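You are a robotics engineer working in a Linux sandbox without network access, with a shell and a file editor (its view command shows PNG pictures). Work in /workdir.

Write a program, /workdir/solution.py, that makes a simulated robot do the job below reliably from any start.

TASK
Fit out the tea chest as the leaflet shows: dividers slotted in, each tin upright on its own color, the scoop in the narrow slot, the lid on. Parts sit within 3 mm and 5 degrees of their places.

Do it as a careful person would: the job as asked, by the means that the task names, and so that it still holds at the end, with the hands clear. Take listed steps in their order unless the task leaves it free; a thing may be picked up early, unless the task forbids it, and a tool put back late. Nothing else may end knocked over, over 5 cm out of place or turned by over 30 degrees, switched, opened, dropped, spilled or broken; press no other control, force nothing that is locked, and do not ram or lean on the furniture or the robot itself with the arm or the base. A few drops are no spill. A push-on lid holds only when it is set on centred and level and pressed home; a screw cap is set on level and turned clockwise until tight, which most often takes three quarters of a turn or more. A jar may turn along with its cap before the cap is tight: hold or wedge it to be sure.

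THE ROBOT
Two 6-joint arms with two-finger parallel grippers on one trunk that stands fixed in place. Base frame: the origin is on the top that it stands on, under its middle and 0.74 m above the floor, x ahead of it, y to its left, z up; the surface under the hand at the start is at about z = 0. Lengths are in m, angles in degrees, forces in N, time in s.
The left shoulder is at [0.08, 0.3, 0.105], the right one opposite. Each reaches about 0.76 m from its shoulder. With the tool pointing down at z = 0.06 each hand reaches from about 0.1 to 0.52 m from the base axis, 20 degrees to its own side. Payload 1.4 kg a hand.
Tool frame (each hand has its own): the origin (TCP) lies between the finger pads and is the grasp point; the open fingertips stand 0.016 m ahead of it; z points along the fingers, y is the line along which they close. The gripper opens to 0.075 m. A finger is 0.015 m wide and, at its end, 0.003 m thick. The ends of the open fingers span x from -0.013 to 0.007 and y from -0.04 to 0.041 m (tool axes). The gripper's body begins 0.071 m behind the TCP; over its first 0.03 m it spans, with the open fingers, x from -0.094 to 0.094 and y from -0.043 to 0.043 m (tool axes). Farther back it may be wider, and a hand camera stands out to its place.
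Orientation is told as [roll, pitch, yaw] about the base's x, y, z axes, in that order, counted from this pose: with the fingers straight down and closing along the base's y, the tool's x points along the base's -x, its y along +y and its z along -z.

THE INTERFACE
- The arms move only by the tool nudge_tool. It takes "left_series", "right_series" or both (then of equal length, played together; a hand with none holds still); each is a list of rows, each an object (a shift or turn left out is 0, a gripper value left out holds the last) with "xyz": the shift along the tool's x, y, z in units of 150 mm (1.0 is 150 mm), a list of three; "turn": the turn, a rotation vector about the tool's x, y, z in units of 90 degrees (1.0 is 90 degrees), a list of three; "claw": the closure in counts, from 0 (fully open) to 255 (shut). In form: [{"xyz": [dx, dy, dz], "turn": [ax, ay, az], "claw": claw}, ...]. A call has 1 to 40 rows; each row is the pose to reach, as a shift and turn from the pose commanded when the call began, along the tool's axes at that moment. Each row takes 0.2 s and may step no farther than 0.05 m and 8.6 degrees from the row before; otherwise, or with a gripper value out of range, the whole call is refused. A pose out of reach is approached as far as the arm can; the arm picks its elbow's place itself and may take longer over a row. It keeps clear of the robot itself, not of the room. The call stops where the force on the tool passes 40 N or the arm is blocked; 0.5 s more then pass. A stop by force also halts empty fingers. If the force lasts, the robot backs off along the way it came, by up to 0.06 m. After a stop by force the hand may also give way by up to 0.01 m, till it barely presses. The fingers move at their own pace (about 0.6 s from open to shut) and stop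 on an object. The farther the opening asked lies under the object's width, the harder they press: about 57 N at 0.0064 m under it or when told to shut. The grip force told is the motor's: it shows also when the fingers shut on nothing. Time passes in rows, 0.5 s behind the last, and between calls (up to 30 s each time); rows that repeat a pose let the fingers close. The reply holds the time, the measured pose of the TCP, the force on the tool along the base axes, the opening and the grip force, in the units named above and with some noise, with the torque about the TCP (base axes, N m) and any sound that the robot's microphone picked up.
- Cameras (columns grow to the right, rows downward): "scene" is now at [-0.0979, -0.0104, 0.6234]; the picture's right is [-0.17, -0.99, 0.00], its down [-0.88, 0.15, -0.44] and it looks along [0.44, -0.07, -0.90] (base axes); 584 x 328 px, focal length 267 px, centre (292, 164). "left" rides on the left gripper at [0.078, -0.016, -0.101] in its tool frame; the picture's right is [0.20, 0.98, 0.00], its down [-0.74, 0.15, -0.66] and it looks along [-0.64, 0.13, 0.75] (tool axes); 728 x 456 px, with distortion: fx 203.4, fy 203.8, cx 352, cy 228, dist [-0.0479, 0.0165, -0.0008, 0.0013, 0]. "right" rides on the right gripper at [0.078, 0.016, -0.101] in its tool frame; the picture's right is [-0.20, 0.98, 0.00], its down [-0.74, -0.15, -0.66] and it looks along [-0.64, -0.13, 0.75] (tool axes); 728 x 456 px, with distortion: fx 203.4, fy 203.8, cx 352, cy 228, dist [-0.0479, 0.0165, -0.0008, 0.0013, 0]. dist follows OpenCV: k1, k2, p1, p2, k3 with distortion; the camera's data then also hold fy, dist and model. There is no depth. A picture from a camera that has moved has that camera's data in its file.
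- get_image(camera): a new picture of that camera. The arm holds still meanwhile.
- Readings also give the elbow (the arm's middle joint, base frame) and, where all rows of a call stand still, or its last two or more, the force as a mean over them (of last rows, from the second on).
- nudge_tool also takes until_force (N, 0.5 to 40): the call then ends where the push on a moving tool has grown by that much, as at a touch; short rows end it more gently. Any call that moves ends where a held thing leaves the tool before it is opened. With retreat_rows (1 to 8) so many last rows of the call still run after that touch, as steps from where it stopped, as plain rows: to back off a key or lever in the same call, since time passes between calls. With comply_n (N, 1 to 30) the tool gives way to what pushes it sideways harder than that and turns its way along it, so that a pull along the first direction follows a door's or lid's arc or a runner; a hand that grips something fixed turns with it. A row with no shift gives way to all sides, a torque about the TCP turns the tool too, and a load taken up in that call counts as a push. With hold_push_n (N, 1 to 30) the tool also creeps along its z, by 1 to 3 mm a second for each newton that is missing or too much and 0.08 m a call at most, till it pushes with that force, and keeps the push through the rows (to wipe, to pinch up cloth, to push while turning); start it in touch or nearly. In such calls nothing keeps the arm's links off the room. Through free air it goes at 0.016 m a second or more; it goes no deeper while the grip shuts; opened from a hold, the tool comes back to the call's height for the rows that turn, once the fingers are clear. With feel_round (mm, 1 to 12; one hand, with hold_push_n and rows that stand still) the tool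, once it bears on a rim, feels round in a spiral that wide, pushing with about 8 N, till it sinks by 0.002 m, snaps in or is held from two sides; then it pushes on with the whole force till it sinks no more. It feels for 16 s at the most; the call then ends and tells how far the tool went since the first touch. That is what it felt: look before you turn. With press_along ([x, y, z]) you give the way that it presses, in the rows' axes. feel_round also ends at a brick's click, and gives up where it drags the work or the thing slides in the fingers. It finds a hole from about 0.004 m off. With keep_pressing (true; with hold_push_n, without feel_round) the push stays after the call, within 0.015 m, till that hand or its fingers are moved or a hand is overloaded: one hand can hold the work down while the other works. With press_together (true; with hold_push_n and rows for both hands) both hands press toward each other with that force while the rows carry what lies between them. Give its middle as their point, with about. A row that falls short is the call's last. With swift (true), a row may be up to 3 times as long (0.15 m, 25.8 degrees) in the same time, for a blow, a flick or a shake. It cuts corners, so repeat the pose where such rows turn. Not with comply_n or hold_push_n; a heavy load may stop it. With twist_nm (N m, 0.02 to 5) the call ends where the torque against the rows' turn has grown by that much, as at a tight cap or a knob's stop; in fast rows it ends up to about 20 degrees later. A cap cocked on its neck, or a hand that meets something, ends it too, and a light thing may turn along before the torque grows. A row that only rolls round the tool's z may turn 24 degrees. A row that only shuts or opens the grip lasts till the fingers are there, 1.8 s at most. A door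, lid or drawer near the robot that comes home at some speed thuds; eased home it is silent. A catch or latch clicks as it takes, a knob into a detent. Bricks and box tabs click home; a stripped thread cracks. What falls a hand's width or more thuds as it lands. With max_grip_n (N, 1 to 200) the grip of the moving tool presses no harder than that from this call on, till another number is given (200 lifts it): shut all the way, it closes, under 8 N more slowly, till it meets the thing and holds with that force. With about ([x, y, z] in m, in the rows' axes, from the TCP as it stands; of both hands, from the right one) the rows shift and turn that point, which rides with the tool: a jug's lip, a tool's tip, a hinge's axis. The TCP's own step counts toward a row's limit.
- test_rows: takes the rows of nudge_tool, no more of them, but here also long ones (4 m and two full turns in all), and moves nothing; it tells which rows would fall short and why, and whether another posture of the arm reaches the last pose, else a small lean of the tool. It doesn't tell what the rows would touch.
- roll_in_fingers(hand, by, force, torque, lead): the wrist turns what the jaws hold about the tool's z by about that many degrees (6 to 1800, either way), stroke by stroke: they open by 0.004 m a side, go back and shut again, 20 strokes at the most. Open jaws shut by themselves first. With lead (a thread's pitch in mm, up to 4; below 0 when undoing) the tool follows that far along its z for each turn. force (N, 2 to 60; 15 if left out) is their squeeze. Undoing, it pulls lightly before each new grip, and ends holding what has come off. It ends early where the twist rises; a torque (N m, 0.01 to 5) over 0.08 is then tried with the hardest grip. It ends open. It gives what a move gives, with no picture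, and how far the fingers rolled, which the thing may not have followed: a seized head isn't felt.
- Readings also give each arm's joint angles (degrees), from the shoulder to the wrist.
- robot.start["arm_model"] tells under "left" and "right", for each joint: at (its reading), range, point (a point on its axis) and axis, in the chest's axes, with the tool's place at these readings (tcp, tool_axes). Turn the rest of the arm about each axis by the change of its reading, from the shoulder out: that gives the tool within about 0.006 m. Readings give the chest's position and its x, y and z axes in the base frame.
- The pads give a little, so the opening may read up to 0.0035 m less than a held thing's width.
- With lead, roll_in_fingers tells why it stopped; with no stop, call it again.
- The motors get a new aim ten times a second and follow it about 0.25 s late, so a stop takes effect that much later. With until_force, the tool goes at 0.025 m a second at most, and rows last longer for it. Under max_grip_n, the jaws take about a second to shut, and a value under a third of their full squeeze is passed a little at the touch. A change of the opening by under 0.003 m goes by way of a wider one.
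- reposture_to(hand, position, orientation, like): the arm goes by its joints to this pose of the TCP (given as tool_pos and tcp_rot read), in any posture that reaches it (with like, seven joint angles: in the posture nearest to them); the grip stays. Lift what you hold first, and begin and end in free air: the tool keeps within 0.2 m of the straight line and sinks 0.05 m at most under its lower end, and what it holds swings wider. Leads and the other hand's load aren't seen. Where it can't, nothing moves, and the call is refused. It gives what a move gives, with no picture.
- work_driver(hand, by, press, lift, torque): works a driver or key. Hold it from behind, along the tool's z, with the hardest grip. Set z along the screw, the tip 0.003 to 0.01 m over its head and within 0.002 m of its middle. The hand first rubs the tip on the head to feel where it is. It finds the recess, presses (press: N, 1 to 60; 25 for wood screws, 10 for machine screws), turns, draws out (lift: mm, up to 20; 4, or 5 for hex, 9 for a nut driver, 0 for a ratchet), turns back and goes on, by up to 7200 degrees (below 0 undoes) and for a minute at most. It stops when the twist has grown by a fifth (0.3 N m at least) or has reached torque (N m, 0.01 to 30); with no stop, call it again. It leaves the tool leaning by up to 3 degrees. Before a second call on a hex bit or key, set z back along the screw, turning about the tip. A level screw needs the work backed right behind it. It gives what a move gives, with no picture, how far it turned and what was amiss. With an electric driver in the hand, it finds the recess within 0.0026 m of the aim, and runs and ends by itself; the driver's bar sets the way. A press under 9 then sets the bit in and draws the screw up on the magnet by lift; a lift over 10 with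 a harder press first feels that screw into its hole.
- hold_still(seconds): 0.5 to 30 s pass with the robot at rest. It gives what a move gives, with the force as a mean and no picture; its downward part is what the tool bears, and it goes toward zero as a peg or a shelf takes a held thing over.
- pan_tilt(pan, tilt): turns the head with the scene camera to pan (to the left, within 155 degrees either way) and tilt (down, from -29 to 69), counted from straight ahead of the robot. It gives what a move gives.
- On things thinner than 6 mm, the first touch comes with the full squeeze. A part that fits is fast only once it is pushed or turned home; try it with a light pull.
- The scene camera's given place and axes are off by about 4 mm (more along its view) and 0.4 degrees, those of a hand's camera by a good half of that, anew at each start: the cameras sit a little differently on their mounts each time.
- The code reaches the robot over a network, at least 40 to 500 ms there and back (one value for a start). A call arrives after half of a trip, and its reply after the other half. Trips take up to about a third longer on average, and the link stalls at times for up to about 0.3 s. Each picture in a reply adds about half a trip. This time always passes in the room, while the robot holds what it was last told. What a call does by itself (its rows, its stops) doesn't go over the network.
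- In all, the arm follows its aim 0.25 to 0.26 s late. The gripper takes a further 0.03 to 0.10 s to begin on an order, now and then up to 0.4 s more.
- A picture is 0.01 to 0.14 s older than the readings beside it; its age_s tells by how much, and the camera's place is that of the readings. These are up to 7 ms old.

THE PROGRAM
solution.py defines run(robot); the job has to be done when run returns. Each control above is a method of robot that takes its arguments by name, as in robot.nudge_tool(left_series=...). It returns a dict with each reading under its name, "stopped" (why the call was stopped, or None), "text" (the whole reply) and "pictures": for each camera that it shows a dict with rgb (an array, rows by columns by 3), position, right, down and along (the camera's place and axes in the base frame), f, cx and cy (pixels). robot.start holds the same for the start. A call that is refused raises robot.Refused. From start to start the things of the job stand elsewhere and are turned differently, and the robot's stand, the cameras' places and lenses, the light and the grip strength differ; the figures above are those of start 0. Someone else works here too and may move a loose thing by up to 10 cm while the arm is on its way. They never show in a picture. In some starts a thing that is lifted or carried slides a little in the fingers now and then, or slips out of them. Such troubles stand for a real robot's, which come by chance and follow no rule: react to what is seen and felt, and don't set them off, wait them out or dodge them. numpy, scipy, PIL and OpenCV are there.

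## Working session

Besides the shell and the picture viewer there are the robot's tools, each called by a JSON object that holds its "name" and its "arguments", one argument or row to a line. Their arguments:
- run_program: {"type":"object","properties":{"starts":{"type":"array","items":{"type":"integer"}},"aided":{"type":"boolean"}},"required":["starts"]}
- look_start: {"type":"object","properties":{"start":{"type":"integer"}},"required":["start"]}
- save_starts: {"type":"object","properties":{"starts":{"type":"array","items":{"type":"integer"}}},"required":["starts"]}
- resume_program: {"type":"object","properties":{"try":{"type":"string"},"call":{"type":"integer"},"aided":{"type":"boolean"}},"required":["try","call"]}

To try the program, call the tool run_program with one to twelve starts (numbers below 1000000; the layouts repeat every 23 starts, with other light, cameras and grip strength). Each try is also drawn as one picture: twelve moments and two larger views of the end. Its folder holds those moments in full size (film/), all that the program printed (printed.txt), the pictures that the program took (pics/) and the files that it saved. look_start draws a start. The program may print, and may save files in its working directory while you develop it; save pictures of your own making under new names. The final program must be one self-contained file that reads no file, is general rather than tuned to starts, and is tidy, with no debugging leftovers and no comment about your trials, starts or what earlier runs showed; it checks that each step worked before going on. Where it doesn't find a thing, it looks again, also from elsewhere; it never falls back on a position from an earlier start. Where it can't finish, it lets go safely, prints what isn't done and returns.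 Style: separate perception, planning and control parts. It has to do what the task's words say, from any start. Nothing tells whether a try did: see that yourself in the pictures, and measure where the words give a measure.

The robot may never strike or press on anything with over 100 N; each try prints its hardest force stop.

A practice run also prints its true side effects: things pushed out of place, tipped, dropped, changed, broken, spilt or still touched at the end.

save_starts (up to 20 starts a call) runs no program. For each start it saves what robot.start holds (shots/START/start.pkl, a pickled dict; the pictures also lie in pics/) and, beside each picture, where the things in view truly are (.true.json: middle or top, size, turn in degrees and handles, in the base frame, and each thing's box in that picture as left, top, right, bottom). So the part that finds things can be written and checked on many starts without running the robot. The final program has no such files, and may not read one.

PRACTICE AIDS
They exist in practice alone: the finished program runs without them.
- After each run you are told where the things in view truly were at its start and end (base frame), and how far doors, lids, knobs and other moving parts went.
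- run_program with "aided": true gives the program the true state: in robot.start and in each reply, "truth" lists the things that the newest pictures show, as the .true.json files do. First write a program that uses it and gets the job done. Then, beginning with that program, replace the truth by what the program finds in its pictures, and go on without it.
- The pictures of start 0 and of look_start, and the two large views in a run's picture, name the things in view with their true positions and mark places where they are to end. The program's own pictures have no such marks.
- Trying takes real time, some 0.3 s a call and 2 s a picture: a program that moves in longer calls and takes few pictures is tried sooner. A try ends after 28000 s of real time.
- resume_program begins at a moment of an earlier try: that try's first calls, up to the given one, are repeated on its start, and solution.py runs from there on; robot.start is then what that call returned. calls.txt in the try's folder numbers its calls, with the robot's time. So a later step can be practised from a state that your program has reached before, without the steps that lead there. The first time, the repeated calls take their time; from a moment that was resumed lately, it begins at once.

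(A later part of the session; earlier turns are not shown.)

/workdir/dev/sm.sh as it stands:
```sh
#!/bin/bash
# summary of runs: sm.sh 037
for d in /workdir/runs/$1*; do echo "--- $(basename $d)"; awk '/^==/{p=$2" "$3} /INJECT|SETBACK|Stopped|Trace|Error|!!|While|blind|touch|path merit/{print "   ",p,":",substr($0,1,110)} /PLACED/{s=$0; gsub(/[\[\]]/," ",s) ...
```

{"name": "run_program", "arguments": {
  "starts": [231,232,233,234,235,236,237,238,239,240,241,242]
}}

```text
start 231: the program ran to its end; ended at 806 s after 375 calls; force stops 0; side effects: none; picture: runs/051_start231/film.png
truly, at the start (base frame, m): tea chest middle [0.378, 0.193, 0.023], turned -163.0 degrees; long divider middle [0.2, -0.03, 0.027], turned -83.0 degrees; short divider middle [0.164, -0.035, 0.027], turned -83.0 degrees; short divider middle [0.128, -0.039, 0.027], turned -83.0 degrees; red tea tin middle [0.193, 0.261, 0.03], turned -175.0 degrees; green tea tin middle [0.379, 0.578, 0.03], turned 77.0 degrees; blue tea tin middle [0.342, 0.44, 0.03], turned -100.0 degrees; yellow tea tin middle [0.599, 0.603, 0.03], turned -95.0 degrees; purple tea tin middle [0.218, 0.432, 0.03], turned -173.0 degrees; black tea tin middle [0.439, 0.371, 0.03], turned 112.0 degrees; tea scoop middle [0.134, 0.517, 0.009], turned 4.0 degrees; tea chest lid middle [0.491, -0.091, 0.032], turned -90.0 degrees; candelabra arm middle [0.349, -0.416, 0.051], turned 0.0 degrees; candelabra arm middle [0.349, -0.463, 0.051], turned 0.0 degrees; small tier middle [0.255, 0.71, 0.017], turned -90.0 degrees; candelabra arm middle [0.349, -0.51, 0.051], turned 0.0 degrees
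truly, at the end (base frame, m): tea chest middle [0.379, 0.192, 0.023], turned -163.0 degrees; tea chest lid middle [0.379, 0.192, 0.07], turned 17.0 degrees

start 232: the program ran to its end; ended at 1160 s after 440 calls; force stops 0; side effects: none; picture: runs/051_start232/film.png
truly, at the start (base frame, m): tea chest middle [0.301, -0.272, 0.023], turned 6.0 degrees; long divider middle [0.221, -0.479, 0.027], turned -102.0 degrees; short divider middle [0.186, -0.471, 0.027], turned -102.0 degrees; short divider middle [0.151, -0.464, 0.027], turned -102.0 degrees; red tea tin middle [0.078, -0.075, 0.03], turned 157.0 degrees; green tea tin middle [0.313, -0.038, 0.03], turned -91.0 degrees; blue tea tin middle [0.522, 0.077, 0.03], turned 152.0 degrees; yellow tea tin middle [0.454, -0.053, 0.03], turned 106.0 degrees; purple tea tin middle [0.202, 0.062, 0.03], turned -4.0 degrees; black tea tin middle [0.131, -0.162, 0.03], turned -162.0 degrees; tea scoop middle [0.27, -0.116, 0.009], turned -166.0 degrees; tea chest lid middle [0.407, -0.564, 0.032], turned -84.0 degrees; large tier middle [0.42, 0.22, 0.017], turned -90.0 degrees; medium tier middle [0.44, 0.385, 0.017], turned -90.0 degrees; crown middle [0.275, 0.315, 0.011], turned -90.0 degrees; small tier middle [0.255, 0.21, 0.017], turned -90.0 degrees
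truly, at the end (base frame, m): tea chest middle [0.301, -0.27, 0.023], turned 6.0 degrees; long divider middle [0.299, -0.248, 0.027], turned 6.0 degrees; short divider middle [0.27, -0.252, 0.027], turned 96.0 degrees; short divider middle [0.327, -0.246, 0.027], turned 96.0 degrees; red tea tin middle [0.239, -0.226, 0.038], turned 118.0 degrees; green tea tin middle [0.295, -0.22, 0.038], turned -160.0 degrees; yellow tea tin middle [0.245, -0.282, 0.038], turned -159.0 degrees; purple tea tin middle [0.302, -0.276, 0.038], turned -7.0 degrees; tea scoop middle [0.309, -0.328, 0.017], turned 6.0 degrees; tea chest lid middle [0.301, -0.271, 0.07], turned 6.0 degrees

start 233: the program ran to its end; ended at 1378 s after 490 calls; force stops 0; side effects: none; picture: runs/051_start233/film.png
truly, at the start (base frame, m): tea chest middle [0.232, -0.177, 0.023], turned 107.0 degrees; long divider middle [0.225, -0.432, 0.027], turned -124.0 degrees; short divider middle [0.195, -0.412, 0.027], turned -124.0 degrees; short divider middle [0.165, -0.391, 0.027], turned -124.0 degrees; red tea tin middle [0.424, -0.193, 0.03], turned 46.0 degrees; green tea tin middle [0.439, -0.111, 0.03], turned -178.0 degrees; blue tea tin middle [0.267, 0.0, 0.03], turned 43.0 degrees; yellow tea tin middle [0.418, 0.175, 0.03], turned 69.0 degrees; purple tea tin middle [0.372, 0.091, 0.03], turned 124.0 degrees; black tea tin middle [0.189, -0.019, 0.03], turned 175.0 degrees; tea scoop middle [0.092, 0.088, 0.009], turned 2.0 degrees; tea chest lid middle [0.439, -0.53, 0.032], turned -151.0 degrees; large tier middle [0.42, 0.32, 0.017], turned -90.0 degrees; small tier middle [0.255, 0.31, 0.017], turned -90.0 degrees; divider rest middle [0.195, -0.412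, 0.01], turned -124.0 degrees; crown middle [0.275, 0.415, 0.011], turned -90.0 degrees
truly, at the end (base frame, m): tea chest middle [0.235, -0.176, 0.023], turned 107.0 degrees; long divider middle [0.214, -0.183, 0.027], turned 107.0 degrees; short divider middle [0.205, -0.155, 0.027], turned 17.0 degrees; blue tea tin middle [0.169, -0.137, 0.038], turned 50.0 degrees; yellow tea tin middle [0.257, -0.227, 0.038], turned 135.0 degrees; purple tea tin middle [0.24, -0.173, 0.038], turned 51.0 degrees; black tea tin middle [0.223, -0.12, 0.038], turned -175.0 degrees; tea scoop middle [0.292, -0.158, 0.017], turned 108.0 degrees; tea chest lid middle [0.236, -0.176, 0.07], turned -73.0 degrees

start 234: the program ran to its end; ended at 2246 s after 525 calls; force stops 0; side effects: none; picture: runs/051_start234/film.png
truly, at the start (base frame, m): tea chest middle [0.333, 0.134, 0.023], turned -67.0 degrees; long divider middle [0.228, -0.149, 0.027], turned -62.0 degrees; short divider middle [0.196, -0.166, 0.027], turned -62.0 degrees; short divider middle [0.165, -0.183, 0.027], turned -62.0 degrees; red tea tin middle [0.415, 0.348, 0.03], turned -58.0 degrees; green tea tin middle [0.609, 0.429, 0.03], turned 130.0 degrees; blue tea tin middle [0.068, 0.098, 0.03], turned -91.0 degrees; yellow tea tin middle [0.187, 0.435, 0.03], turned -153.0 degrees; purple tea tin middle [0.15, 0.165, 0.03], turned -46.0 degrees; black tea tin middle [0.372, -0.079, 0.03], turned -105.0 degrees; tea scoop middle [0.298, 0.385, 0.009], turned -49.0 degrees; tea chest lid middle [0.416, -0.255, 0.032], turned -86.0 degrees; candelabra arm middle [0.349, -0.516, 0.051], turned 0.0 degrees; leaflet middle [0.612, 0.126, 0.133], turned -88.0 degrees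; divider rest middle [0.196, -0.166, 0.01], turned -62.0 degrees; candelabra arm middle [0.349, -0.563, 0.051], turned 0.0 degrees
truly, at the end (base frame, m): tea chest middle [0.338, 0.137, 0.023], turned -66.0 degrees; long divider middle [0.358, 0.145, 0.027], turned -66.0 degrees; short divider middle [0.347, 0.172, 0.027], turned 24.0 degrees; short divider middle [0.369, 0.12, 0.027], turned 24.0 degrees; red tea tin middle [0.362, 0.208, 0.038], turned -50.0 degrees; green tea tin middle [0.384, 0.154, 0.038], turned 78.0 degrees; blue tea tin middle [0.408, 0.106, 0.038], turned 53.0 degrees; yellow tea tin middle [0.187, 0.435, 0.03], turned -153.0 degrees; purple tea tin middle [0.15, 0.165, 0.03], turned -46.0 degrees; black tea tin middle [0.491, -0.019, 0.023], turned 150.0 degrees; tea scoop middle [0.298, 0.385, 0.009], turned -49.0 degrees; tea chest lid middle [0.416, -0.255, 0.032], turned -86.0 degrees

start 235: the program ran to its end; ended at 2165 s after 724 calls; force stops 0; side effects: none; picture: runs/051_start235/film.png
truly, at the start (base frame, m): tea chest middle [0.275, 0.008, 0.023], turned 172.0 degrees; long divider middle [0.246, -0.233, 0.027], turned -98.0 degrees; short divider middle [0.21, -0.228, 0.027], turned -98.0 degrees; short divider middle [0.175, -0.223, 0.027], turned -98.0 degrees; red tea tin middle [0.404, 0.284, 0.03], turned 77.0 degrees; green tea tin middle [0.496, 0.354, 0.03], turned 1.0 degrees; blue tea tin middle [0.437, -0.026, 0.03], turned 153.0 degrees; yellow tea tin middle [0.527, 0.282, 0.03], turned -6.0 degrees; purple tea tin middle [0.356, 0.181, 0.03], turned -25.0 degrees; black tea tin middle [0.158, 0.183, 0.03], turned 100.0 degrees; tea scoop middle [0.25, 0.207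, 0.009], turned -71.0 degrees; tea chest lid middle [0.406, -0.251, 0.032], turned -89.0 degrees; divider rest middle [0.21, -0.228, 0.01], turned -98.0 degrees; large tier middle [0.42, 0.52, 0.017], turned -90.0 degrees; small tier middle [0.255, 0.51, 0.017], turned -90.0 degrees; candelabra arm middle [0.349, -0.616, 0.051], turned 0.0 degrees
truly, at the end (base frame, m): tea chest middle [0.304, 0.04, 0.023], turned -171.0 degrees; long divider middle [0.308, 0.018, 0.027], turned -171.0 degrees; short divider middle [0.335, 0.023, 0.027], turned -81.0 degrees; short divider middle [0.28, 0.014, 0.027], turned -82.0 degrees; red tea tin middle [0.368, 0.0, 0.038], turned -82.0 degrees; green tea tin middle [0.31, -0.011, 0.038], turned -38.0 degrees; blue tea tin middle [0.257, -0.018, 0.038], turned -172.0 degrees; yellow tea tin middle [0.356, 0.058, 0.038], turned 125.0 degrees; purple tea tin middle [0.305, 0.045, 0.038], turned 90.0 degrees; black tea tin middle [0.247, 0.039, 0.038], turned 49.0 degrees; tea scoop middle [0.296, 0.098, 0.017], turned -171.0 degrees; tea chest lid middle [0.397, 0.3, 0.032], turned 59.0 degrees

start 236: the program ran to its end; ended at 1674 s after 539 calls; force stops 0; side effects: none; picture: runs/051_start236/film.png
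truly, at the start (base frame, m): tea chest middle [0.296, -0.174, 0.023], turned -100.0 degrees; long divider middle [0.284, -0.458, 0.027], turned -54.0 degrees; short divider middle [0.254, -0.479, 0.027], turned -54.0 degrees; short divider middle [0.225, -0.5, 0.027], turned -54.0 degrees; red tea tin middle [0.356, 0.025, 0.03], turned -106.0 degrees; green tea tin middle [0.513, 0.118, 0.03], turned -136.0 degrees; blue tea tin middle [0.103, -0.078, 0.03], turned 104.0 degrees; yellow tea tin middle [0.423, 0.124, 0.03], turned 57.0 degrees; purple tea tin middle [0.443, -0.041, 0.03], turned -94.0 degrees; black tea tin middle [0.256, 0.009, 0.03], turned -23.0 degrees; tea scoop middle [0.073, 0.105, 0.009], turned 26.0 degrees; tea chest lid middle [0.485, -0.531, 0.032], turned -35.0 degrees; large tier middle [0.42, 0.32, 0.017], turned -90.0 degrees; small tier middle [0.255, 0.31, 0.017], turned -90.0 degrees; crown middle [0.275, 0.415, 0.011], turned -90.0 degrees; medium tier middle [0.44, 0.485, 0.017], turned -90.0 degrees
truly, at the end (base frame, m): tea chest middle [0.297, -0.172, 0.023], turned -99.0 degrees; long divider middle [0.319, -0.175, 0.027], turned 81.0 degrees; short divider middle [0.323, -0.147, 0.027], turned -9.0 degrees; short divider middle [0.314, -0.203, 0.027], turned -9.0 degrees; red tea tin middle [0.356, -0.124, 0.038], turned -139.0 degrees; green tea tin middle [0.346, -0.181, 0.038], turned -55.0 degrees; blue tea tin middle [0.337, -0.236, 0.038], turned 50.0 degrees; yellow tea tin middle [0.299, -0.114, 0.038], turned -52.0 degrees; purple tea tin middle [0.29, -0.17, 0.038], turned 106.0 degrees; black tea tin middle [0.28, -0.226, 0.038], turned -78.0 degrees; tea scoop middle [0.24, -0.162, 0.017], turned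 -100.0 degrees; tea chest lid middle [0.297, -0.171, 0.07], turned 81.0 degrees

start 237: the program ran to its end; ended at 1352 s after 467 calls; force stops 0; side effects: none; picture: runs/051_start237/film.png
truly, at the start (base frame, m): tea chest middle [0.271, 0.125, 0.023], turned -88.0 degrees; long divider middle [0.197, -0.093, 0.027], turned -100.0 degrees; short divider middle [0.162, -0.086, 0.027], turned -100.0 degrees; short divider middle [0.126, -0.08, 0.027], turned -100.0 degrees; red tea tin middle [0.436, 0.175, 0.03], turned -142.0 degrees; green tea tin middle [0.386, 0.415, 0.03], turned 73.0 degrees; blue tea tin middle [0.424, 0.033, 0.03], turned 11.0 degrees; yellow tea tin middle [0.394, 0.288, 0.03], turned -10.0 degrees; purple tea tin middle [0.46, 0.469, 0.03], turned -21.0 degrees; black tea tin middle [0.31, 0.362, 0.03], turned -111.0 degrees; tea scoop middle [0.23, 0.382, 0.009], turned 91.0 degrees; tea chest lid middle [0.401, -0.165, 0.032], turned -90.0 degrees; candelabra arm middle [0.349, -0.516, 0.051], turned 0.0 degrees; leaflet middle [0.619, 0.12, 0.133], turned -90.0 degrees; candelabra arm middle [0.349, -0.563, 0.051], turned 0.0 degrees; candelabra arm middle [0.349, -0.61, 0.051], turned 0.0 degrees
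truly, at the end (base frame, m): tea chest middle [0.272, 0.124, 0.023], turned -87.0 degrees; long divider middle [0.294, 0.126, 0.027], turned -87.0 degrees; short divider middle [0.292, 0.154, 0.027], turned 3.0 degrees; short divider middle [0.295, 0.097, 0.027], turned 3.0 degrees; red tea tin middle [0.319, 0.184, 0.038], turned 18.0 degrees; green tea tin middle [0.323, 0.127, 0.038], turned 1.0 degrees; blue tea tin middle [0.325, 0.071, 0.038], turned 89.0 degrees; yellow tea tin middle [0.262, 0.182, 0.038], turned 103.0 degrees; purple tea tin middle [0.266, 0.123, 0.038], turned 118.0 degrees; black tea tin middle [0.268, 0.066, 0.038], turned 102.0 degrees; tea scoop middle [0.214, 0.121, 0.017], turned -87.0 degrees; tea chest lid middle [0.271, 0.125, 0.07], turned -87.0 degrees

start 238: the program ran to its end; ended at 2100 s after 470 calls; force stops 0; side effects: none; picture: runs/051_start238/film.png
truly, at the start (base frame, m): tea chest middle [0.261, -0.021, 0.023], turned 83.0 degrees; long divider middle [0.247, -0.229, 0.027], turned -94.0 degrees; short divider middle [0.211, -0.227, 0.027], turned -94.0 degrees; short divider middle [0.175, -0.224, 0.027], turned -94.0 degrees; red tea tin middle [0.424, 0.084, 0.03], turned -6.0 degrees; green tea tin middle [0.392, 0.223, 0.03], turned 75.0 degrees; blue tea tin middle [0.445, -0.11, 0.03], turned -131.0 degrees; yellow tea tin middle [0.207, 0.186, 0.03], turned 43.0 degrees; purple tea tin middle [0.477, 0.357, 0.03], turned 39.0 degrees; black tea tin middle [0.359, 0.387, 0.03], turned -110.0 degrees; tea scoop middle [0.208, 0.311, 0.009], turned 33.0 degrees; tea chest lid middle [0.435, -0.335, 0.032], turned 65.0 degrees; divider rest middle [0.211, -0.227, 0.01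], turned -94.0 degrees; large tier middle [0.42, 0.52, 0.017], turned -90.0 degrees; small tier middle [0.255, 0.51, 0.017], turned -90.0 degrees; candelabra arm middle [0.349, -0.616, 0.051], turned 0.0 degrees
truly, at the end (base frame, m): tea chest middle [0.262, -0.021, 0.023], turned 83.0 degrees; long divider middle [0.241, -0.018, 0.027], turned -97.0 degrees; short divider middle [0.237, -0.046, 0.027], turned 173.0 degrees; short divider middle [0.244, 0.01, 0.027], turned 173.0 degrees; red tea tin middle [0.205, -0.072, 0.038], turned -99.0 degrees; green tea tin middle [0.213, -0.016, 0.038], turned 145.0 degrees; blue tea tin middle [0.219, 0.041, 0.038], turned -94.0 degrees; yellow tea tin middle [0.319, -0.005, 0.066], turned 78.0 degrees; purple tea tin middle [0.269, -0.021, 0.038], turned -23.0 degrees; black tea tin middle [0.276, 0.035, 0.038], turned -86.0 degrees; tea scoop middle [0.208, 0.311, 0.009], turned 33.0 degrees; tea chest lid middle [0.435, -0.335, 0.032], turned 65.0 degrees

start 239: the program ran to its end; ended at 1280 s after 484 calls; force stops 0; side effects: none; picture: runs/051_start239/film.png
truly, at the start (base frame, m): tea chest middle [0.254, 0.184, 0.023], turned 11.0 degrees; long divider middle [0.303, -0.063, 0.027], turned -118.0 degrees; short divider middle [0.271, -0.046, 0.027], turned -118.0 degrees; short divider middle [0.24, -0.028, 0.027], turned -118.0 degrees; red tea tin middle [0.185, 0.375, 0.03], turned -148.0 degrees; green tea tin middle [0.378, 0.426, 0.03], turned 89.0 degrees; blue tea tin middle [0.451, 0.54, 0.03], turned -3.0 degrees; yellow tea tin middle [0.271, 0.398, 0.03], turned -16.0 degrees; purple tea tin middle [0.221, 0.562, 0.03], turned 143.0 degrees; black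 tea tin middle [0.629, 0.542, 0.03], turned -104.0 degrees; tea scoop middle [0.103, 0.463, 0.009], turned -19.0 degrees; tea chest lid middle [0.463, -0.097, 0.032], turned -4.0 degrees; candelabra arm middle [0.349, -0.416, 0.051], turned 0.0 degrees; candelabra arm middle [0.349, -0.463, 0.051], turned 0.0 degrees; small tier middle [0.255, 0.71, 0.017], turned -90.0 degrees; candelabra arm middle [0.349, -0.51, 0.051], turned 0.0 degrees
truly, at the end (base frame, m): tea chest middle [0.255, 0.184, 0.023], turned 11.0 degrees; long divider middle [0.251, 0.205, 0.027], turned 11.0 degrees; short divider middle [0.223, 0.2, 0.027], turned -79.0 degrees; short divider middle [0.279, 0.211, 0.027], turned -79.0 degrees; red tea tin middle [0.19, 0.222, 0.038], turned -42.0 degrees; green tea tin middle [0.246, 0.234, 0.038], turned 24.0 degrees; blue tea tin middle [0.301, 0.245, 0.038], turned -51.0 degrees; yellow tea tin middle [0.201, 0.167, 0.038], turned -64.0 degrees; purple tea tin middle [0.257, 0.177, 0.038], turned 56.0 degrees; black tea tin middle [0.314, 0.189, 0.038], turned 178.0 degrees; tea scoop middle [0.267, 0.126, 0.017], turned 12.0 degrees; tea chest lid middle [0.461, -0.305, 0.032], turned -30.0 degrees

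start 240: the program ran to its end; ended at 1527 s after 438 calls; force stops 0; side effects: none; picture: runs/051_start240/film.png
truly, at the start (base frame, m): tea chest middle [0.29, 0.098, 0.023], turned 167.0 degrees; long divider middle [0.257, -0.138, 0.027], turned -106.0 degrees; short divider middle [0.222, -0.128, 0.027], turned -106.0 degrees; short divider middle [0.188, -0.118, 0.027], turned -106.0 degrees; red tea tin middle [0.085, 0.139, 0.03], turned 46.0 degrees; green tea tin middle [0.518, 0.468, 0.03], turned -101.0 degrees; blue tea tin middle [0.475, 0.103, 0.03], turned 89.0 degrees; yellow tea tin middle [0.182, 0.488, 0.03], turned -172.0 degrees; purple tea tin middle [0.455, 0.208, 0.03], turned 166.0 degrees; black tea tin middle [0.323, 0.389, 0.03], turned 133.0 degrees; tea scoop middle [0.219, 0.352, 0.009], turned 81.0 degrees; tea chest lid middle [0.407, -0.134, 0.032], turned -94.0 degrees; candelabra arm middle [0.349, -0.516, 0.051], turned 0.0 degrees; divider rest middle [0.222, -0.128, 0.01], turned -106.0 degrees; leaflet middle [0.619, 0.12, 0.133], turned -90.0 degrees; candelabra arm middle [0.349, -0.563, 0.051], turned 0.0 degrees
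truly, at the end (base frame, m): tea chest middle [0.286, 0.097, 0.023], turned 166.0 degrees; tea chest lid middle [0.287, 0.098, 0.07], turned -14.0 degrees

start 241: the program ran to its end; ended at 2158 s after 536 calls; force stops 0; side effects: none; picture: runs/051_start241/film.png
truly, at the start (base frame, m): tea chest middle [0.384, -0.01, 0.023], turned 89.0 degrees; long divider middle [0.255, -0.186, 0.027], turned -83.0 degrees; short divider middle [0.219, -0.191, 0.027], turned -83.0 degrees; short divider middle [0.183, -0.195, 0.027], turned -83.0 degrees; red tea tin middle [0.522, 0.348, 0.03], turned -175.0 degrees; green tea tin middle [0.152, 0.201, 0.03], turned -144.0 degrees; blue tea tin middle [0.213, 0.05, 0.03], turned 110.0 degrees; yellow tea tin middle [0.43, 0.354, 0.03], turned 46.0 degrees; purple tea tin middle [0.399, 0.272, 0.03], turned 74.0 degrees; black tea tin middle [0.397, 0.198, 0.03], turned -101.0 degrees; tea scoop middle [0.279, 0.19, 0.009], turned -118.0 degrees; tea chest lid middle [0.478, -0.354, 0.032], turned -172.0 degrees; divider rest middle [0.219, -0.191, 0.01], turned -83.0 degrees; large tier middle [0.42, 0.52, 0.017], turned -90.0 degrees; small tier middle [0.255, 0.51, 0.017], turned -90.0 degrees; candelabra arm middle [0.349, -0.616, 0.051], turned 0.0 degrees
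truly, at the end (base frame, m): tea chest middle [0.383, -0.008, 0.023], turned 89.0 degrees; long divider middle [0.361, -0.008, 0.027], turned -91.0 degrees; short divider middle [0.361, -0.036, 0.027], turned 179.0 degrees; short divider middle [0.362, 0.021, 0.027], turned 179.0 degrees; red tea tin middle [0.332, -0.064, 0.038], turned 107.0 degrees; green tea tin middle [0.333, -0.008, 0.038], turned -87.0 degrees; blue tea tin middle [0.334, 0.05, 0.038], turned 125.0 degrees; yellow tea tin middle [0.5, 0.056, 0.051], turned 28.0 degrees; purple tea tin middle [0.391, -0.009, 0.038], turned 29.0 degrees; black tea tin middle [0.389, 0.049, 0.038], turned -115.0 degrees; tea scoop middle [0.279, 0.19, 0.009], turned -118.0 degrees; tea chest lid middle [0.478, -0.354, 0.032], turned -172.0 degrees

start 242: the program ran to its end; ended at 1513 s after 415 calls; force stops 0; side effects: none; picture: runs/051_start242/film.png
truly, at the start (base frame, m): tea chest middle [0.31, 0.151, 0.023], turned -7.0 degrees; long divider middle [0.195, -0.143, 0.027], turned -113.0 degrees; short divider middle [0.162, -0.129, 0.027], turned -113.0 degrees; short divider middle [0.129, -0.115, 0.027], turned -113.0 degrees; red tea tin middle [0.396, 0.389, 0.03], turned -22.0 degrees; green tea tin middle [0.568, 0.491, 0.03], turned -41.0 degrees; blue tea tin middle [0.153, 0.14, 0.03], turned -74.0 degrees; yellow tea tin middle [0.51, 0.391, 0.03], turned 15.0 degrees; purple tea tin middle [0.226, 0.488, 0.03], turned 116.0 degrees; black tea tin middle [0.462, 0.304, 0.03], turned -136.0 degrees; tea scoop middle [0.261, 0.387, 0.009], turned -158.0 degrees; tea chest lid middle [0.404, -0.076, 0.032], turned 1.0 degrees; candelabra arm middle [0.349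, -0.516, 0.051], turned 0.0 degrees; leaflet middle [0.619, 0.12, 0.133], turned -90.0 degrees; candelabra arm middle [0.349, -0.563, 0.051], turned 0.0 degrees; divider rest middle [0.162, -0.129, 0.01], turned -113.0 degrees
truly, at the end (base frame, m): tea chest middle [0.31, 0.151, 0.023], turned -8.0 degrees; long divider middle [0.313, 0.172, 0.027], turned -8.0 degrees; short divider middle [0.285, 0.176, 0.027], turned 82.0 degrees; short divider middle [0.341, 0.169, 0.027], turned -98.0 degrees; red tea tin middle [0.26, 0.209, 0.038], turned -31.0 degrees; green tea tin middle [0.316, 0.201, 0.038], turned -51.0 degrees; blue tea tin middle [0.372, 0.194, 0.038], turned 39.0 degrees; yellow tea tin middle [0.49, 0.166, 0.023], turned 59.0 degrees; purple tea tin middle [0.308, 0.143, 0.038], turned -70.0 degrees; black tea tin middle [0.365, 0.137, 0.038], turned 19.0 degrees; tea scoop middle [0.261, 0.387, 0.009], turned -158.0 degrees; tea chest lid middle [0.404, -0.076, 0.032], turned 1.0 degrees
```

```bash
cd /workdir/dev; ./sm.sh 051 22 | cut -c1-130
```

```text
--- 051_start231
      1     blue tin :   !! 99 heard: thud
      1     blue tin :   INJECT blue tin row 3 of 22 [0.3827, 0.3167, 0.1719]
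      1     blue tin :   SETBACK the left arm was stopped: injected drop
      1     black tin :   INJECT black tin row 8 of 19 [ 0.012 -0.028  0.189]
      1     black tin :   SETBACK the left arm was stopped: injected drop
      1     lid  :   INJECT lid row 17 of 28 [ 0.077 -0.053  0.186]
      1     lid  :   SETBACK the left arm was stopped: injected drop
      1     lid  :   SETBACK the chest has to be measured anew
      1    placed:  1.2 0.6 0.6 0.8 1.2 0.4 1.8 0.9 0.4 0.2 1.2 | relays 4 | real 1207
--- 051_start232
      1     black tin :   INJECT black tin row 4 of 19 [-0.075  0.117  0.154]
      1     black tin :   SETBACK the right arm was stopped: injected drop
      1     purple tin :   !! 250 heard: thud
      1     purple tin :   INJECT purple tin row 11 of 34 [0.3126, -0.1416, 0.1846]
      1     purple tin :   SETBACK the right arm was stopped: injected drop
      2     purple tin :   SETBACK the fallen purple tin isn't where it was
      1     lid  :   INJECT lid row 18 of 29 [-0.035  0.123  0.201]
      1     lid  :   SETBACK the right arm was stopped: injected drop
      1     lid  :   SETBACK the chest has to be measured anew
      1    placed:  0.9 0.7 0.5 1.2 0.3 0.1 0.3 0.6 1.0 1.5 0.8 | relays 8 | real 2058
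--- 051_start233
      1     green tin :   !! 120 heard: thud
      1     green tin :   INJECT green tin row 4 of 21 [0.2976, -0.1467, 0.1932]
      1     green tin :   SETBACK the right arm was stopped: injected drop
      1     green tin :   !! 150 stopped in row 8 (left hand): the held thing left the tool; the commanded pose is now the measure
      1     green tin :   SETBACK the left arm was stopped: stopped in row 8 (left hand): the held thing left the tool; the comman
      1     black tin :   !! 237 stopped in row 2 (right hand): the held thing left the tool; the commanded pose is now the measur
      1     black tin :   SETBACK the right arm was stopped: stopped in row 2 (right hand): the held thing left the tool; the comm
      1     yellow tin :   INJECT yellow tin row 12 of 37 [ 0.021 -0.075  0.182]
      1     yellow tin :   SETBACK the right arm was stopped: injected drop
      4     yellow tin :   SETBACK the fallen yellow tin isn't where it was
      1     scoop  :   path merit [23, 28, 33, 15, 46, 38, 17, 44, 43, 26, 40, 42, 30, 41, 45, 40, 40, 45, 45, 45, 1036, 1042, 104
      1    placed:  1.2 0.3 0.3 0.4 0.9 0.8 0.7 0.6 1.2 1.7 1.2 | relays 8 | real 2536
--- 051_start234
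      1     red tin :   INJECT red tin row 4 of 17 [-0.108  0.118  0.15 ]
      1     red tin :   SETBACK the left arm was stopped: injected drop
      1     green tin :   path merit [2, 3, 5, 5, 5, 5, 5, 5, 6, 6, 6, 5, 5, 5, 6, 6, 6, 6, 6, 6, 6, 6, 6, 2, 4, 4, 4, 2, 5, 5, 5]
      1     black tin :   !! 239 heard: thud
      1     black tin :   INJECT black tin row 6 of 16 [0.3513, 0.0836, 0.1543]
      1     black tin :   SETBACK the right arm was stopped: injected drop
      1     black tin :   SETBACK the fallen black tin isn't where it was
      1     black tin :   SETBACK the fallen black tin is out of reach
      1     black tin :   SETBACK the fallen black tin isn't where it was
      3     black tin :   SETBACK the fallen black tin is out of reach
      1     black tin :   path merit [26, 1026, 1026, 1026, 1026, 1026, 1026, 1026, 1026, 1026, 1026, 1026, 1026, 1026, 1025, 1025
      1     black tin :   SETBACK the fallen black tin isn't where it was
      1     black tin :   path merit [25, 1025, 1024, 1024, 1024, 1024, 1024, 1024, 1024, 1024, 1024, 1024, 1024, 1024, 1023, 1023
      2     black tin :   SETBACK the fallen black tin is out of reach
      2     black tin :   SETBACK the fallen black tin isn't where it was
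      1     black tin :   SETBACK the fallen black tin is out of reach
      1     black tin : Stopped, as the fallen black tin is out of reach.
      1    placed:  0.2 0.2 0.7 1.2 2.6 1.6 3.0 | relays 1 | real 4071
--- 051_start235
      1     red tin :   !! 142 heard: thud
      1     red tin :   INJECT red tin row 8 of 23 [0.3693, 0.0312, 0.1856]
      1     red tin :   SETBACK the left arm was stopped: injected drop
      4     red tin :   SETBACK the fallen red tin is out of reach
      1     red tin :   SETBACK the fallen red tin can't be brought to its place in this grip
      1     red tin :   SETBACK the red tin doesn't go in
      1     blue tin :   path merit [3, 2, 2, 2, 2, 2, 2, 2, 3, 3, 3, 3, 3, 3, 3, 3, 3, 3, 3, 3, 3, 3, 3, 3, 2, 2, 2, 2, 2, 2, 2] 
      1     yellow tin :   path merit [28, 15, 10, 15, 3, 3, 12, 3, 3, 9, 3, 3, 3, 3, 3, 3, 3, 3, 3, 3, 3, 3, 3, 24, 16, 23, 3, 22
      1     yellow tin :   INJECT yellow tin row 15 of 26 [-0.089 -0.047  0.191]
      1     yellow tin :   SETBACK the left arm was stopped: injected drop
      1     yellow tin :   path merit [15, 3, 4, 4, 4, 4, 4, 4, 1005, 1005, 1005, 1005, 1005, 1005, 1006, 1006, 1006, 1006, 1006, 
      1     yellow tin :   path merit [18, 11, 4, 4, 4, 1004, 1004, 1004, 1000, 1000, 1000, 1000, 1000, 1000, 1000, 1000, 1000, 10
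      1     lid  :   INJECT lid row 20 of 26 [ 0.108 -0.09   0.154]
      1     lid  :   SETBACK the right arm was stopped: injected drop
      1     lid  :   SETBACK the chest has to be measured anew
      1     lid  :   SETBACK the lid can't be seen in the fingers
      7     lid  :   SETBACK the chest has moved
      1     lid  : Stopped, as the chest has moved.
      1    placed:  0.6 0.1 0.4 1.0 0.3 0.7 1.0 0.2 0.5 0.7 1.0 | relays 6 | real 3602
--- 051_start236
      1     red tin :   INJECT red tin row 8 of 24 [0.3632, -0.0744, 0.1633]
      1     red tin :   SETBACK the right arm was stopped: injected drop
      1     red tin :   path merit [4, 3, 4, 4, 4, 4, 4, 4, 5, 5, 5, 5, 5, 5, 5, 5, 5, 5, 5, 5, 6, 6, 6, 3, 3, 3, 3, 2, 4, 4, 4] [
      1     yellow tin :   INJECT yellow tin row 10 of 20 [-0.09   0.006  0.193]
      1     yellow tin :   SETBACK the left arm was stopped: injected drop
      3     yellow tin :   SETBACK the fallen yellow tin isn't where it was
      1     yellow tin :   !! 386 stopped in row 8 (right hand): the held thing left the tool; the commanded pose is now the measu
      1     yellow tin :   SETBACK the right arm was stopped: stopped in row 8 (right hand): the held thing left the tool; the com
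      1     yellow tin :   !! 401 stopped in row 8 (left hand): the held thing left the tool; the commanded pose is now the measur
      1     yellow tin :   SETBACK the left arm was stopped: stopped in row 8 (left hand): the held thing left the tool; the comma
      1     scoop  :   path merit [24, 26, 34, 34, 34, 42, 42, 42, 42, 42, 42, 46, 46, 46, 42, 42, 42, 46, 46, 46, 45, 45, 45, 24,
      1     scoop  :   path merit [28, 32, 40, 40, 40, 43, 43, 43, 45, 45, 45, 43, 43, 43, 44, 44, 44, 43, 43, 43, 41, 41, 41, 27,
      1     scoop  :   path merit [20, 20, 20, 20, 20, 18, 18, 18, 19, 19, 19, 15, 15, 15, 10, 10, 10, 1000, 1000, 1000, 1000, 100
      1     lid  :   INJECT lid row 27 of 33 [-0.084 -0.192  0.161]
      1     lid  :   SETBACK the right arm was stopped: injected drop
      1     lid  :   !! 505 stopped in row 8 (right hand): the held thing left the tool; the commanded pose is now the measured o
      1     lid  :   SETBACK the right arm was stopped: stopped in row 8 (right hand): the held thing left the tool; the commande
      1    placed:  0.8 0.6 0.4 0.4 1.5 0.8 1.2 0.2 0.7 0.3 1.0 | relays 8 | real 2955
--- 051_start237
      1     red tin :   INJECT red tin row 3 of 13 [0.3141, 0.1788, 0.1491]
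      1     red tin :   SETBACK the left arm was stopped: injected drop
      1     red tin :   SETBACK the fallen red tin isn't where it was
      1     yellow tin :   INJECT yellow tin row 8 of 24 [-0.089  0.059  0.163]
      1     yellow tin :   SETBACK the left arm was stopped: injected drop
      1     yellow tin :   SETBACK the fallen yellow tin isn't where it was
      1     yellow tin :   !! 343 stopped in row 37 (right hand): the held thing left the tool; the commanded pose is now the meas
      1     yellow tin :   SETBACK the right arm was stopped: stopped in row 37 (right hand): the held thing left the tool; the co
      1     lid  :   INJECT lid row 9 of 15 [0.17  0.081 0.147]
      1     lid  :   SETBACK the right arm was stopped: injected drop
      1     lid  :   SETBACK the chest has to be measured anew
      1    placed:  0.8 0.9 0.8 1.2 1.5 0.5 0.8 1.5 1.8 1.1 1.3 | relays 8 | real 2588
--- 051_start238
      1     red tin :   INJECT red tin row 7 of 20 [0.2299, -0.0575, 0.1901]
      1     red tin :   SETBACK the left arm was stopped: injected drop
      1     yellow tin :   INJECT yellow tin row 7 of 19 [0.053 0.001 0.183]
      1     yellow tin :   SETBACK the left arm was stopped: injected drop
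      1     yellow tin :   SETBACK the fallen yellow tin is out of reach
      1     yellow tin :   SETBACK the fallen yellow tin isn't where it was
      3     yellow tin :   SETBACK the fallen yellow tin is out of reach
      1     yellow tin :   SETBACK the fallen yellow tin isn't where it was
      3     yellow tin :   SETBACK the fallen yellow tin is out of reach
      1     yellow tin : Stopped, as the fallen yellow tin is out of reach.
      1    placed:  1.0 0.4 0.3 0.8 1.5 1.6 0.5 0.5 | relays 2 | real 3761
--- 051_start239
      1     red tin :   path merit [16, 8, 2, 2, 3, 1003, 1003, 1003, 1000, 1000, 1000, 1000, 1000, 1000, 1000, 1000, 1000, 1000, 
      1     red tin :   !! 169 heard: thud
      1     red tin :   INJECT red tin row 11 of 29 [0.1896, 0.2712, 0.1827]
      1     red tin :   SETBACK the left arm was stopped: injected drop
      1     red tin :   path merit [23, 5, 1000, 1000, 1000, 1000, 1000, 1000, 1000, 1000, 1000, 1000, 1000, 1000, 1000, 1000, 100
      1     black tin :   path merit [37, 37, 37, 29, 37, 37, 24, 37, 1037, 1024, 1037, 1037, 1020, 1037, 1025, 1010, 1037, 1018, 
      1     purple tin :   INJECT purple tin row 19 of 35 [0.075 0.074 0.194]
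      1     purple tin :   SETBACK the left arm was stopped: injected drop
      1     purple tin :   path merit [0, 0, 2, 2, 2, 2, 2, 2, 3, 3, 3, 3, 3, 3, 4, 4, 4, 1004, 1004, 1004, 1005, 1005, 1005, 0, 1
      1     lid  :   SETBACK a place is out of the right arm's reach
      2     lid  :   SETBACK the chest isn't where it was
      1     lid  :   SETBACK the chest has to be measured anew
      5     lid  :   SETBACK the chest isn't where it was
      1     lid  : Stopped, as the chest isn't where it was.
      1    placed:  0.5 0.2 0.4 0.7 0.8 0.1 1.1 2.4 1.2 0.7 0.5 | relays 4 | real 2062
--- 051_start240
      1     purple tin :   INJECT purple tin row 11 of 32 [0.3375, 0.151, 0.178]
      1     purple tin :   SETBACK the left arm was stopped: injected drop
      1     purple tin :   SETBACK the fallen purple tin isn't where it was
      1     purple tin :   path merit [22, 23, 24, 44, 16, 25, 40, 19, 24, 40, 18, 25, 35, 21, 24, 30, 21, 25, 30, 23, 1024, 1027,
      1     yellow tin :   INJECT yellow tin row 23 of 30 [-0.054 -0.003  0.148]
      1     yellow tin :   SETBACK the left arm was stopped: injected drop
      1     lid  :   INJECT lid row 12 of 23 [0.089 0.032 0.196]
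      1     lid  :   SETBACK the right arm was stopped: injected drop
      1     lid  :   SETBACK the lid isn't where it was
      1     lid  :   SETBACK the chest has to be measured anew
      1    placed:  0.4 0.6 0.5 1.1 2.3 0.3 0.5 1.0 0.8 0.7 1.0 | relays 3 | real 3119
--- 051_start241
      1     red tin :   !! 149 heard: thud
      1     red tin :   INJECT red tin row 8 of 28 [0.4574, 0.1032, 0.248]
      1     red tin :   SETBACK the left arm was stopped: injected drop
      1     red tin :   SETBACK the fallen red tin is out of reach
      1     red tin :   path merit [13, 2, 4, 3, 4, 4, 4, 4, 5, 5, 5, 5, 5, 5, 7, 7, 7, 7, 7, 7, 8, 7, 8, 8, 3, 3, 3, 4, 4, 3, 4] 
      1     yellow tin :   INJECT yellow tin row 13 of 26 [ 0.046 -0.049  0.193]
      1     yellow tin :   SETBACK the left arm was stopped: injected drop
      7     yellow tin :   SETBACK the fallen yellow tin is out of reach
      1     yellow tin : Stopped, as the fallen yellow tin is out of reach.
      1    placed:  0.4 0.3 0.2 0.7 0.7 0.7 1.5 1.9 | relays  | real 3799
--- 051_start242
      1     green tin :   SETBACK a place is out of the left arm's reach
      1     black tin :   !! 175 heard: thud
      1     black tin :   INJECT black tin row 6 of 18 [0.3692, 0.1342, 0.1855]
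      1     black tin :   SETBACK the left arm was stopped: injected drop
      1     black tin :   path merit [6, 3, 5, 5, 5, 5, 5, 5, 6, 6, 6, 6, 6, 6, 7, 7, 7, 7, 7, 7, 8, 8, 8, 4, 4, 4, 4, 3, 5, 5, 5]
      1     yellow tin :   !! 245 heard: thud
      1     yellow tin :   INJECT yellow tin row 13 of 24 [-0.007  0.007  0.202]
      1     yellow tin :   SETBACK the left arm was stopped: injected drop
      1     yellow tin :   SETBACK the fallen yellow tin isn't where it was
      7     yellow tin :   SETBACK the fallen yellow tin is out of reach
      1     yellow tin : Stopped, as the fallen yellow tin is out of reach.
      1    placed:  0.6 0.7 0.3 1.3 0.3 1.2 0.6 1.2 | relays 2 | real 3090
```

```bash
cd /workdir/runs/051_start239; awk '/^== lid/{f=1} f' trace.txt | cut -c1-170 | head -70
```

```text
== lid
  plan lid -1  6.77
    [381] chest r0 sup 0.20 n 72 d [-0.8  1.4  3. ] [ 2.1 -0.   1.4]
    [381] chest r0.04 sup 0.36 n 123 d [-16.5   6.3   4.7] [-3.1 -1.8 -2.2]
    [381] chest r0.13 sup 0.52 n 218 d [-12.3 126.1  -3.5] [ 4.9 -1.4 -4.7]
    [383] lid r0 sup 0.38 n 108 d [-1.9 -2.7 -2.4] [-0.7  1.5 -3.5]
    [383] lid r0.04 sup 0.91 n 252 d [ 9.8 -7.4  6.9] [-1.8  0.9 -2.8]
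    [385] lid r0 sup 0.32 n 92 d [1.3 2.  3.7] [ 1.2 -2.1  0.1]
    [385] lid r0.04 sup 0.65 n 152 d [15.  24.1  2. ] [-0.4 -2.  89.1]
    [385] lid r0.13 sup 0.65 n 152 d [15.  24.1  2. ] [-0.4 -2.  89.1]
  SETBACK a place is out of the right arm's reach
  plan lid 1  10.88
    [392] chest r0 sup 0.15 n 44 d [ 2.4 -1.  -1.1] [-0.6 -1.7  0.9]
    [392] chest r0.04 sup 0.17 n 54 d [0.9 0.6 7.9] [ 2.7 -4.2  2.3]
    [392] chest r0.13 sup 0.81 n 228 d [ 16.3 -88.4  -0.7] [-0.5 -0.4  0.9]
    [394] lid r0 sup 0.10 n 27 d [ 0.1  2.5 -0.7] [-0.4  0.8  0.2]
    [394] lid r0.04 sup 0.97 n 271 d [-26.   31.6   0.2] [  0.1  -0.2 -89.6]
  plan lid -1  6.7
    [399] chest r0 sup 0.32 n 85 d [ 3.4  1.7 -2.8] [ 2.2 -1.3  0.2]
    [399] chest r0.04 sup 0.37 n 131 d [ -7.7   2.6 -18.8] [ 4.6 -4.4  1.1]
    [399] chest r0.13 sup 0.37 n 131 d [ -7.7   2.6 -18.8] [ 4.6 -4.4  1.1]
  SETBACK the chest isn't where it was
  find 403 {'che': np.float64(1.42)}
  plan lid -1  6.63
    [410] chest r0 sup 0.27 n 77 d [-0.2  2.5 -1.7] [ 0.4  0.6 -1.1]
    [410] chest r0.04 sup 0.35 n 119 d [16.   4.4  0.2] [ 3.7 -2.  -0.6]
    [410] chest r0.13 sup 0.35 n 119 d [16.   4.4  0.2] [ 3.7 -2.  -0.6]
  SETBACK the chest isn't where it was
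  find 414 {'che': np.float64(1.22)}
  plan lid -1  6.63
    [421] chest r0 sup 0.30 n 79 d [-0.   2.6 -2.3] [ 0.3  0.4 -1.1]
    [421] chest r0.04 sup 0.45 n 144 d [12.  14.4 -0.4] [ 2.3 -4.4 -0.2]
    [421] chest r0.13 sup 0.45 n 144 d [12.  14.4 -0.4] [ 2.3 -4.4 -0.2]
    [423] lid r0 sup 0.29 n 76 d [-1.1  1.5 -1. ] [ 0.4  1.5 -2.6]
    [423] lid r0.04 sup 1.00 n 214 d [24.  15.6 -7.7] [ 0.8 -2.7  2.1]
    [425] lid r0 sup 0.29 n 75 d [-1.8 -2.3 -1.6] [-3.2  1.6  1.4]
    [425] lid r0.04 sup 0.97 n 244 d [  4.9   1.5 -10.5] [ 0.4 -1.9 -0.1]
    [428] lid r0 sup 0.49 n 140 d [-1.  -1.7 -2.7] [-0.8 -0.3  0.1]
    [428] lid r0.01 sup 0.85 n 227 d [ 2.5 -1.7 -2.7] [-0.6 -0.5  0. ]
  width 0.0227 held vs plan [-1.7 -0.1 -3.4] [ 0.1 -0.1  0.2] [ 28.  16. 104.  28.   0.   2.]
  plan lid -1  4.82
  seat [70. 35. 65. 50. 14. 23.]
  SETBACK the chest has to be measured anew
    [432] held 0.90 n 237 | 0.90 n 237 [ 0.   0.1 -0.2] [ 0.   0.1 -0.1] | 0.90 n 238 [ 0.   0.1 -0.2] [ 0.   0.1 -0.1]
  plan lid -1  6.62
    [438] chest r0 sup 0.17 n 37 d [ 2.6  0.6 -1.4] [ 1.7 -1.2  0.3]
    [438] chest r0.04 sup 0.27 n 83 d [12.7  6.9 -6.3] [ 4.5 -1.1 -3. ]
    [438] chest r0.13 sup 0.28 n 107 d [ 8.5 76.9  2.5] [-1.3  0.2 -8.3]
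  SETBACK the chest isn't where it was
  find 442 {'che': np.float64(1.4)}
  plan lid -1  6.63
    [449] chest r0 sup 0.20 n 53 d [ 2.  -0.8 -4.5] [-0.7  0.1 -0.4]
    [449] chest r0.04 sup 0.44 n 127 d [  8.1  15.4 -11.1] [ 0.9 -4.3 -1.1]
    [449] chest r0.13 sup 0.32 n 155 d [73.7 91.7 12.1] [2.4 2.1 0.6]
  SETBACK the chest isn't where it was
  find 453 {'che': np.float64(1.22)}
  plan lid -1  6.63
    [460] chest r0 sup 0.22 n 59 d [ 0.3 -2.4 -2.5] [ 0.1  0.1 -0.5]
    [460] chest r0.04 sup 0.35 n 122 d [21.5  5.9  0.5] [ 1.5 -1.9 -1.5]
    [460] chest r0.13 sup 0.37 n 182 d [80.8 66.5 10.4] [-3.1  5.   1.2]
  SETBACK the chest isn't where it was
  find 464 {'che': np.float64(1.22)}
  plan lid -1  6.63
    [471] chest r0 sup 0.25 n 59 d [ 4.3 -0.1 -7.4] [-1.2  0.4  1.4]
    [471] chest r0.04 sup 0.33 n 116 d [21.6  5.4 -0.6] [ 1.5 -1.8 -1.4]
    [471] chest r0.13 sup 0.36 n 178 d [61.9 65.1  9.7] [-3.9 -1.1 -0.7]
  SETBACK the chest isn't where it was
  find 475 {'che': np.float64(1.23)}
  plan lid -1  6.63
    [482] chest r0 sup 0.18 n 52 d [ 0.2  2.6 -1. ] [2.7 0.5 0.8]
```

```bash
cd /workdir/runs/051_start235; awk '/^== lid/{f=1} f' trace.txt | cut -c1-170 | head -90
```

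```text
== lid
  plan lid -1  0.5
    [532] chest r0 sup 0.62 n 323 d [-1.  -2.2  3.3] [-2.5  0.5 -0.8]
    [532] chest r0.04 sup 0.76 n 487 d [-0.6 -4.2  2.6] [ 0.2  0.2 -0.7]
    [534] lid r0 sup 0.52 n 137 d [-2.3  2.3 -5.9] [-1.9  0.6 -5.1]
    [534] lid r0.04 sup 1.00 n 291 d [-18.    7.1  -0.6] [ 0.9  0.2 -5.1]
    [536] lid r0 sup 1.00 n 251 d [-0.5  0.7 -1. ] [ 0.3  0.3 -0. ]
    [539] lid r0 sup 0.99 n 230 d [ 0.  -0.2 -1.3] [ 0.   0.3 -0. ]
  width 0.0228 held vs plan [-0.5 -0.3 -0.7] [-0.2 -0.1 -0.1] [  9.  13. 104.  51.  10.  37.]
  plan lid -1  0.01
  seat [ 55.  28.  74.  62.  -4. -14.]
  viewpoints [np.float64(0.24), np.float64(0.24), np.float64(0.32)] 19
  INJECT lid row 20 of 26 [ 0.108 -0.09   0.154]
  SETBACK the right arm was stopped: injected drop
    [547] lid r0 sup 0.10 n 21 d [-1.3  0.3 -0.9] [ 3.8  0.3 -1.8]
    [547] lid r0.04 sup 0.91 n 203 d [-21.8   3.8  34.7] [23.1  2.6 14.3]
  plan lid 1  0.51
    [549] lid r0 sup 0.91 n 240 d [0.  0.7 0.5] [ 0.1 -0.1 -0.1]
    [551] lid r0 sup 0.92 n 236 d [-0.   0.4 -0.1] [-0.1  0.  -0.1]
    [554] lid r0 sup 0.87 n 221 d [0.3 0.4 0.5] [ 0.1  0.  -0.2]
  width 0.0228 held vs plan [-0.7  0.2 -0.5] [-0.2  0.1 -0.1] [-40. -38. 142.  42.   1. -36.]
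  plan lid 1  0.04
  seat [-44.  14.  93.  58.  -6. -22.]
  SETBACK the chest has to be measured anew
    [557] held 0.92 n 234 | 0.92 n 234 [-0. -0.  0.] [-0.1  0.1  0. ] | 0.92 n 234 [-0. -0.  0.] [-0.1  0.1  0. ]
    [563] lid r0 sup 1.00 n 223 d [ 2.3 -1.1 -0.2] [-0.2 -0.2  0. ]
  plan lid 1  0.47
    [565] chest r0 sup 0.80 n 380 d [ 0.4  3.  -0.1] [ 0.2 -0.2  0.6]
    [567] lid r0 sup 0.94 n 252 d [-0.8 -0.4  0.2] [-0.   0.2  0. ]
    [569] lid r0 sup 0.94 n 247 d [-0.4 -0.  -0.1] [ 0.  0. -0.]
    [572] lid r0 sup 0.92 n 232 d [0.1 0.3 0.4] [ 0.   0.1 -0.1]
  width 0.0228 held vs plan [-0.5  0.2  0. ] [-0.1  0.   0.1] [  1.  13. 104.  48.   0.   1.]
  plan lid 1  0.03
  seat [-45.  14.  93.  58.  -6. -24.]
  viewpoints [np.float64(0.13), np.float64(0.24), np.float64(0.24)] 22
  check 0.99 132 0.0014
    [577] held 0.09 n 23 | 0.14 n 29 [ 0.1 -0.9  0. ] [-1.4 -6.  -0.1] | 0.13 n 33 [0.1 1.2 0.4] [ 1.3 -0.6 -1.3]
  SETBACK the lid can't be seen in the fingers
    [579] held 0.03 n 8 | 0.14 n 36 [-0.1  0.7 -0.1] [ 0.8 17.   0.2] | 0.12 n 31 [ 0.2 -0.2  4.9] [0.2 7.6 0.3]
     MOVED 1
    [585] lid r0 sup 0.07 n 16 d [ 1.5 -0.3  1.4] [ 1.4 -1.7 -3. ]
    [585] lid r0.04 sup 1.00 n 211 d [ 4.6 -2.1 -0.2] [-0.2 -0.1 34.5]
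  plan lid 1  0.45
    [587] chest r0 sup 0.86 n 349 d [ 0.9  0.4 -0.1] [-0.6 -0.7 -0.1]
    [589] lid r0 sup 1.00 n 255 d [-1.   0.5  0.2] [ 0.1  0.3 -0. ]
    [591] lid r0 sup 0.99 n 250 d [-0.   0.2  0.4] [ 0.  -0.   0.1]
    [594] lid r0 sup 0.99 n 229 d [-0.2  0.2 -0. ] [-0.1  0.1 -0.1]
  width 0.0228 held vs plan [-0.4  0.4 -0.7] [-0.3  0.   0.2] [  1.  12. 104.  48.  -1.  -4.]
  plan lid 1  0.0
  seat [-44.  14.  93.  57.   2.   6.]
  viewpoints [np.float64(0.14), np.float64(0.18), np.float64(0.24)] 24
  check 0.5 90 0.0087
  SETBACK the chest has moved
    [599] held 0.98 n 227 | 0.99 n 229 [ 0.  0. -0.] [-0.  0. -0.] | 0.99 n 229 [ 0.  0. -0.] [-0.  0. -0.]
    [605] lid r0 sup 0.99 n 222 d [ 0.6 -1.8 -0. ] [ 0.   0.3 -0. ]
  plan lid 1  0.45
    [607] chest r0 sup 0.86 n 362 d [-0.1 -0.8  0.3] [-0.4 -0.4  0. ]
    [609] lid r0 sup 0.99 n 253 d [-0.   0.3  0.1] [ 0.  -0.  -0.1]
    [611] lid r0 sup 0.98 n 242 d [-0.2 -0.1  0.2] [-0.1  0.1 -0. ]
    [614] lid r0 sup 0.99 n 229 d [-0.7 -0.1  0.5] [0.1 0.  0. ]
  width 0.0228 held vs plan [-0.4  0.4 -0.7] [-0.2 -0.1  0.1] [  1.  13. 104.  48.   0.   1.]
  plan lid 1  0.0
  seat [-44.  14.  92.  57.   2.   6.]
  viewpoints [np.float64(0.14), np.float64(0.18), np.float64(0.24)] 24
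  check 0.5 91 0.0079
  SETBACK the chest has moved
    [619] held 0.97 n 224 | 0.97 n 225 [ 0.  0. -0.] [-0.   0.1 -0. ] | 0.97 n 225 [ 0.   0.  -0.1] [-0.   0.1 -0. ]
    [625] lid r0 sup 0.99 n 223 d [ 0.4 -1.4  0.1] [0.2 0.3 0.2]
  plan lid 1  0.45
    [627] chest r0 sup 0.86 n 357 d [ 0.3 -0.   0.1] [-0.3 -0.4 -0. ]
    [629] lid r0 sup 1.00 n 254 d [0.4 0.6 0.3] [-0.1  0.  -0.1]
    [631] lid r0 sup 0.98 n 245 d [-0.8 -0.1 -0.1] [-0.  -0.   0.1]
    [634] lid r0 sup 0.97 n 224 d [-0.5  0.1  0.4] [ 0.   0.2 -0.1]
  width 0.0228 held vs plan [ 0.3  0.4 -1.2] [-0.3 -0.   0.2] [  1.  13. 103.  48.   0.   1.]
  plan lid 1  0.0
  seat [-44.  15.  92.  57.   2.   6.]
  viewpoints [np.float64(0.14), np.float64(0.19), np.float64(0.24)] 24
  check 0.48 86 0.0079
  SETBACK the chest has moved
    [639] held 0.98 n 226 | 0.98 n 226 [ 0.  0. -0.] [-0.  0. -0.] | 0.98 n 226 [ 0.  0. -0.] [-0.  0. -0.]
    [645] lid r0 sup 0.98 n 220 d [ 1.2 -2.1 -0.1] [0.2 0.3 0.3]
  plan lid 1  0.45
    [647] chest r0 sup 0.86 n 362 d [-0.  -0.2  0.2] [-0.2 -0.2  0. ]
    [649] lid r0 sup 0.99 n 254 d [-0.2  0.3 -0. ] [-0.1  0.  -0. ]
    [651] lid r0 sup 0.97 n 240 d [-0.   0.   0.4] [ 0.1 -0.   0. ]
    [654] lid r0 sup 0.99 n 229 d [-0.4  0.1  0. ] [ 0.   0.1 -0.1]
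  width 0.0228 held vs plan [-0.9  0.4  0.4] [-0.3 -0.   0. ] [  1.  12. 104.  48.   0.   1.]
  plan lid 1  0.0
  seat [-44.  14.  92.  58.   2.   6.]
  viewpoints [np.float64(0.15), np.float64(0.19), np.float64(0.24)] 24
```

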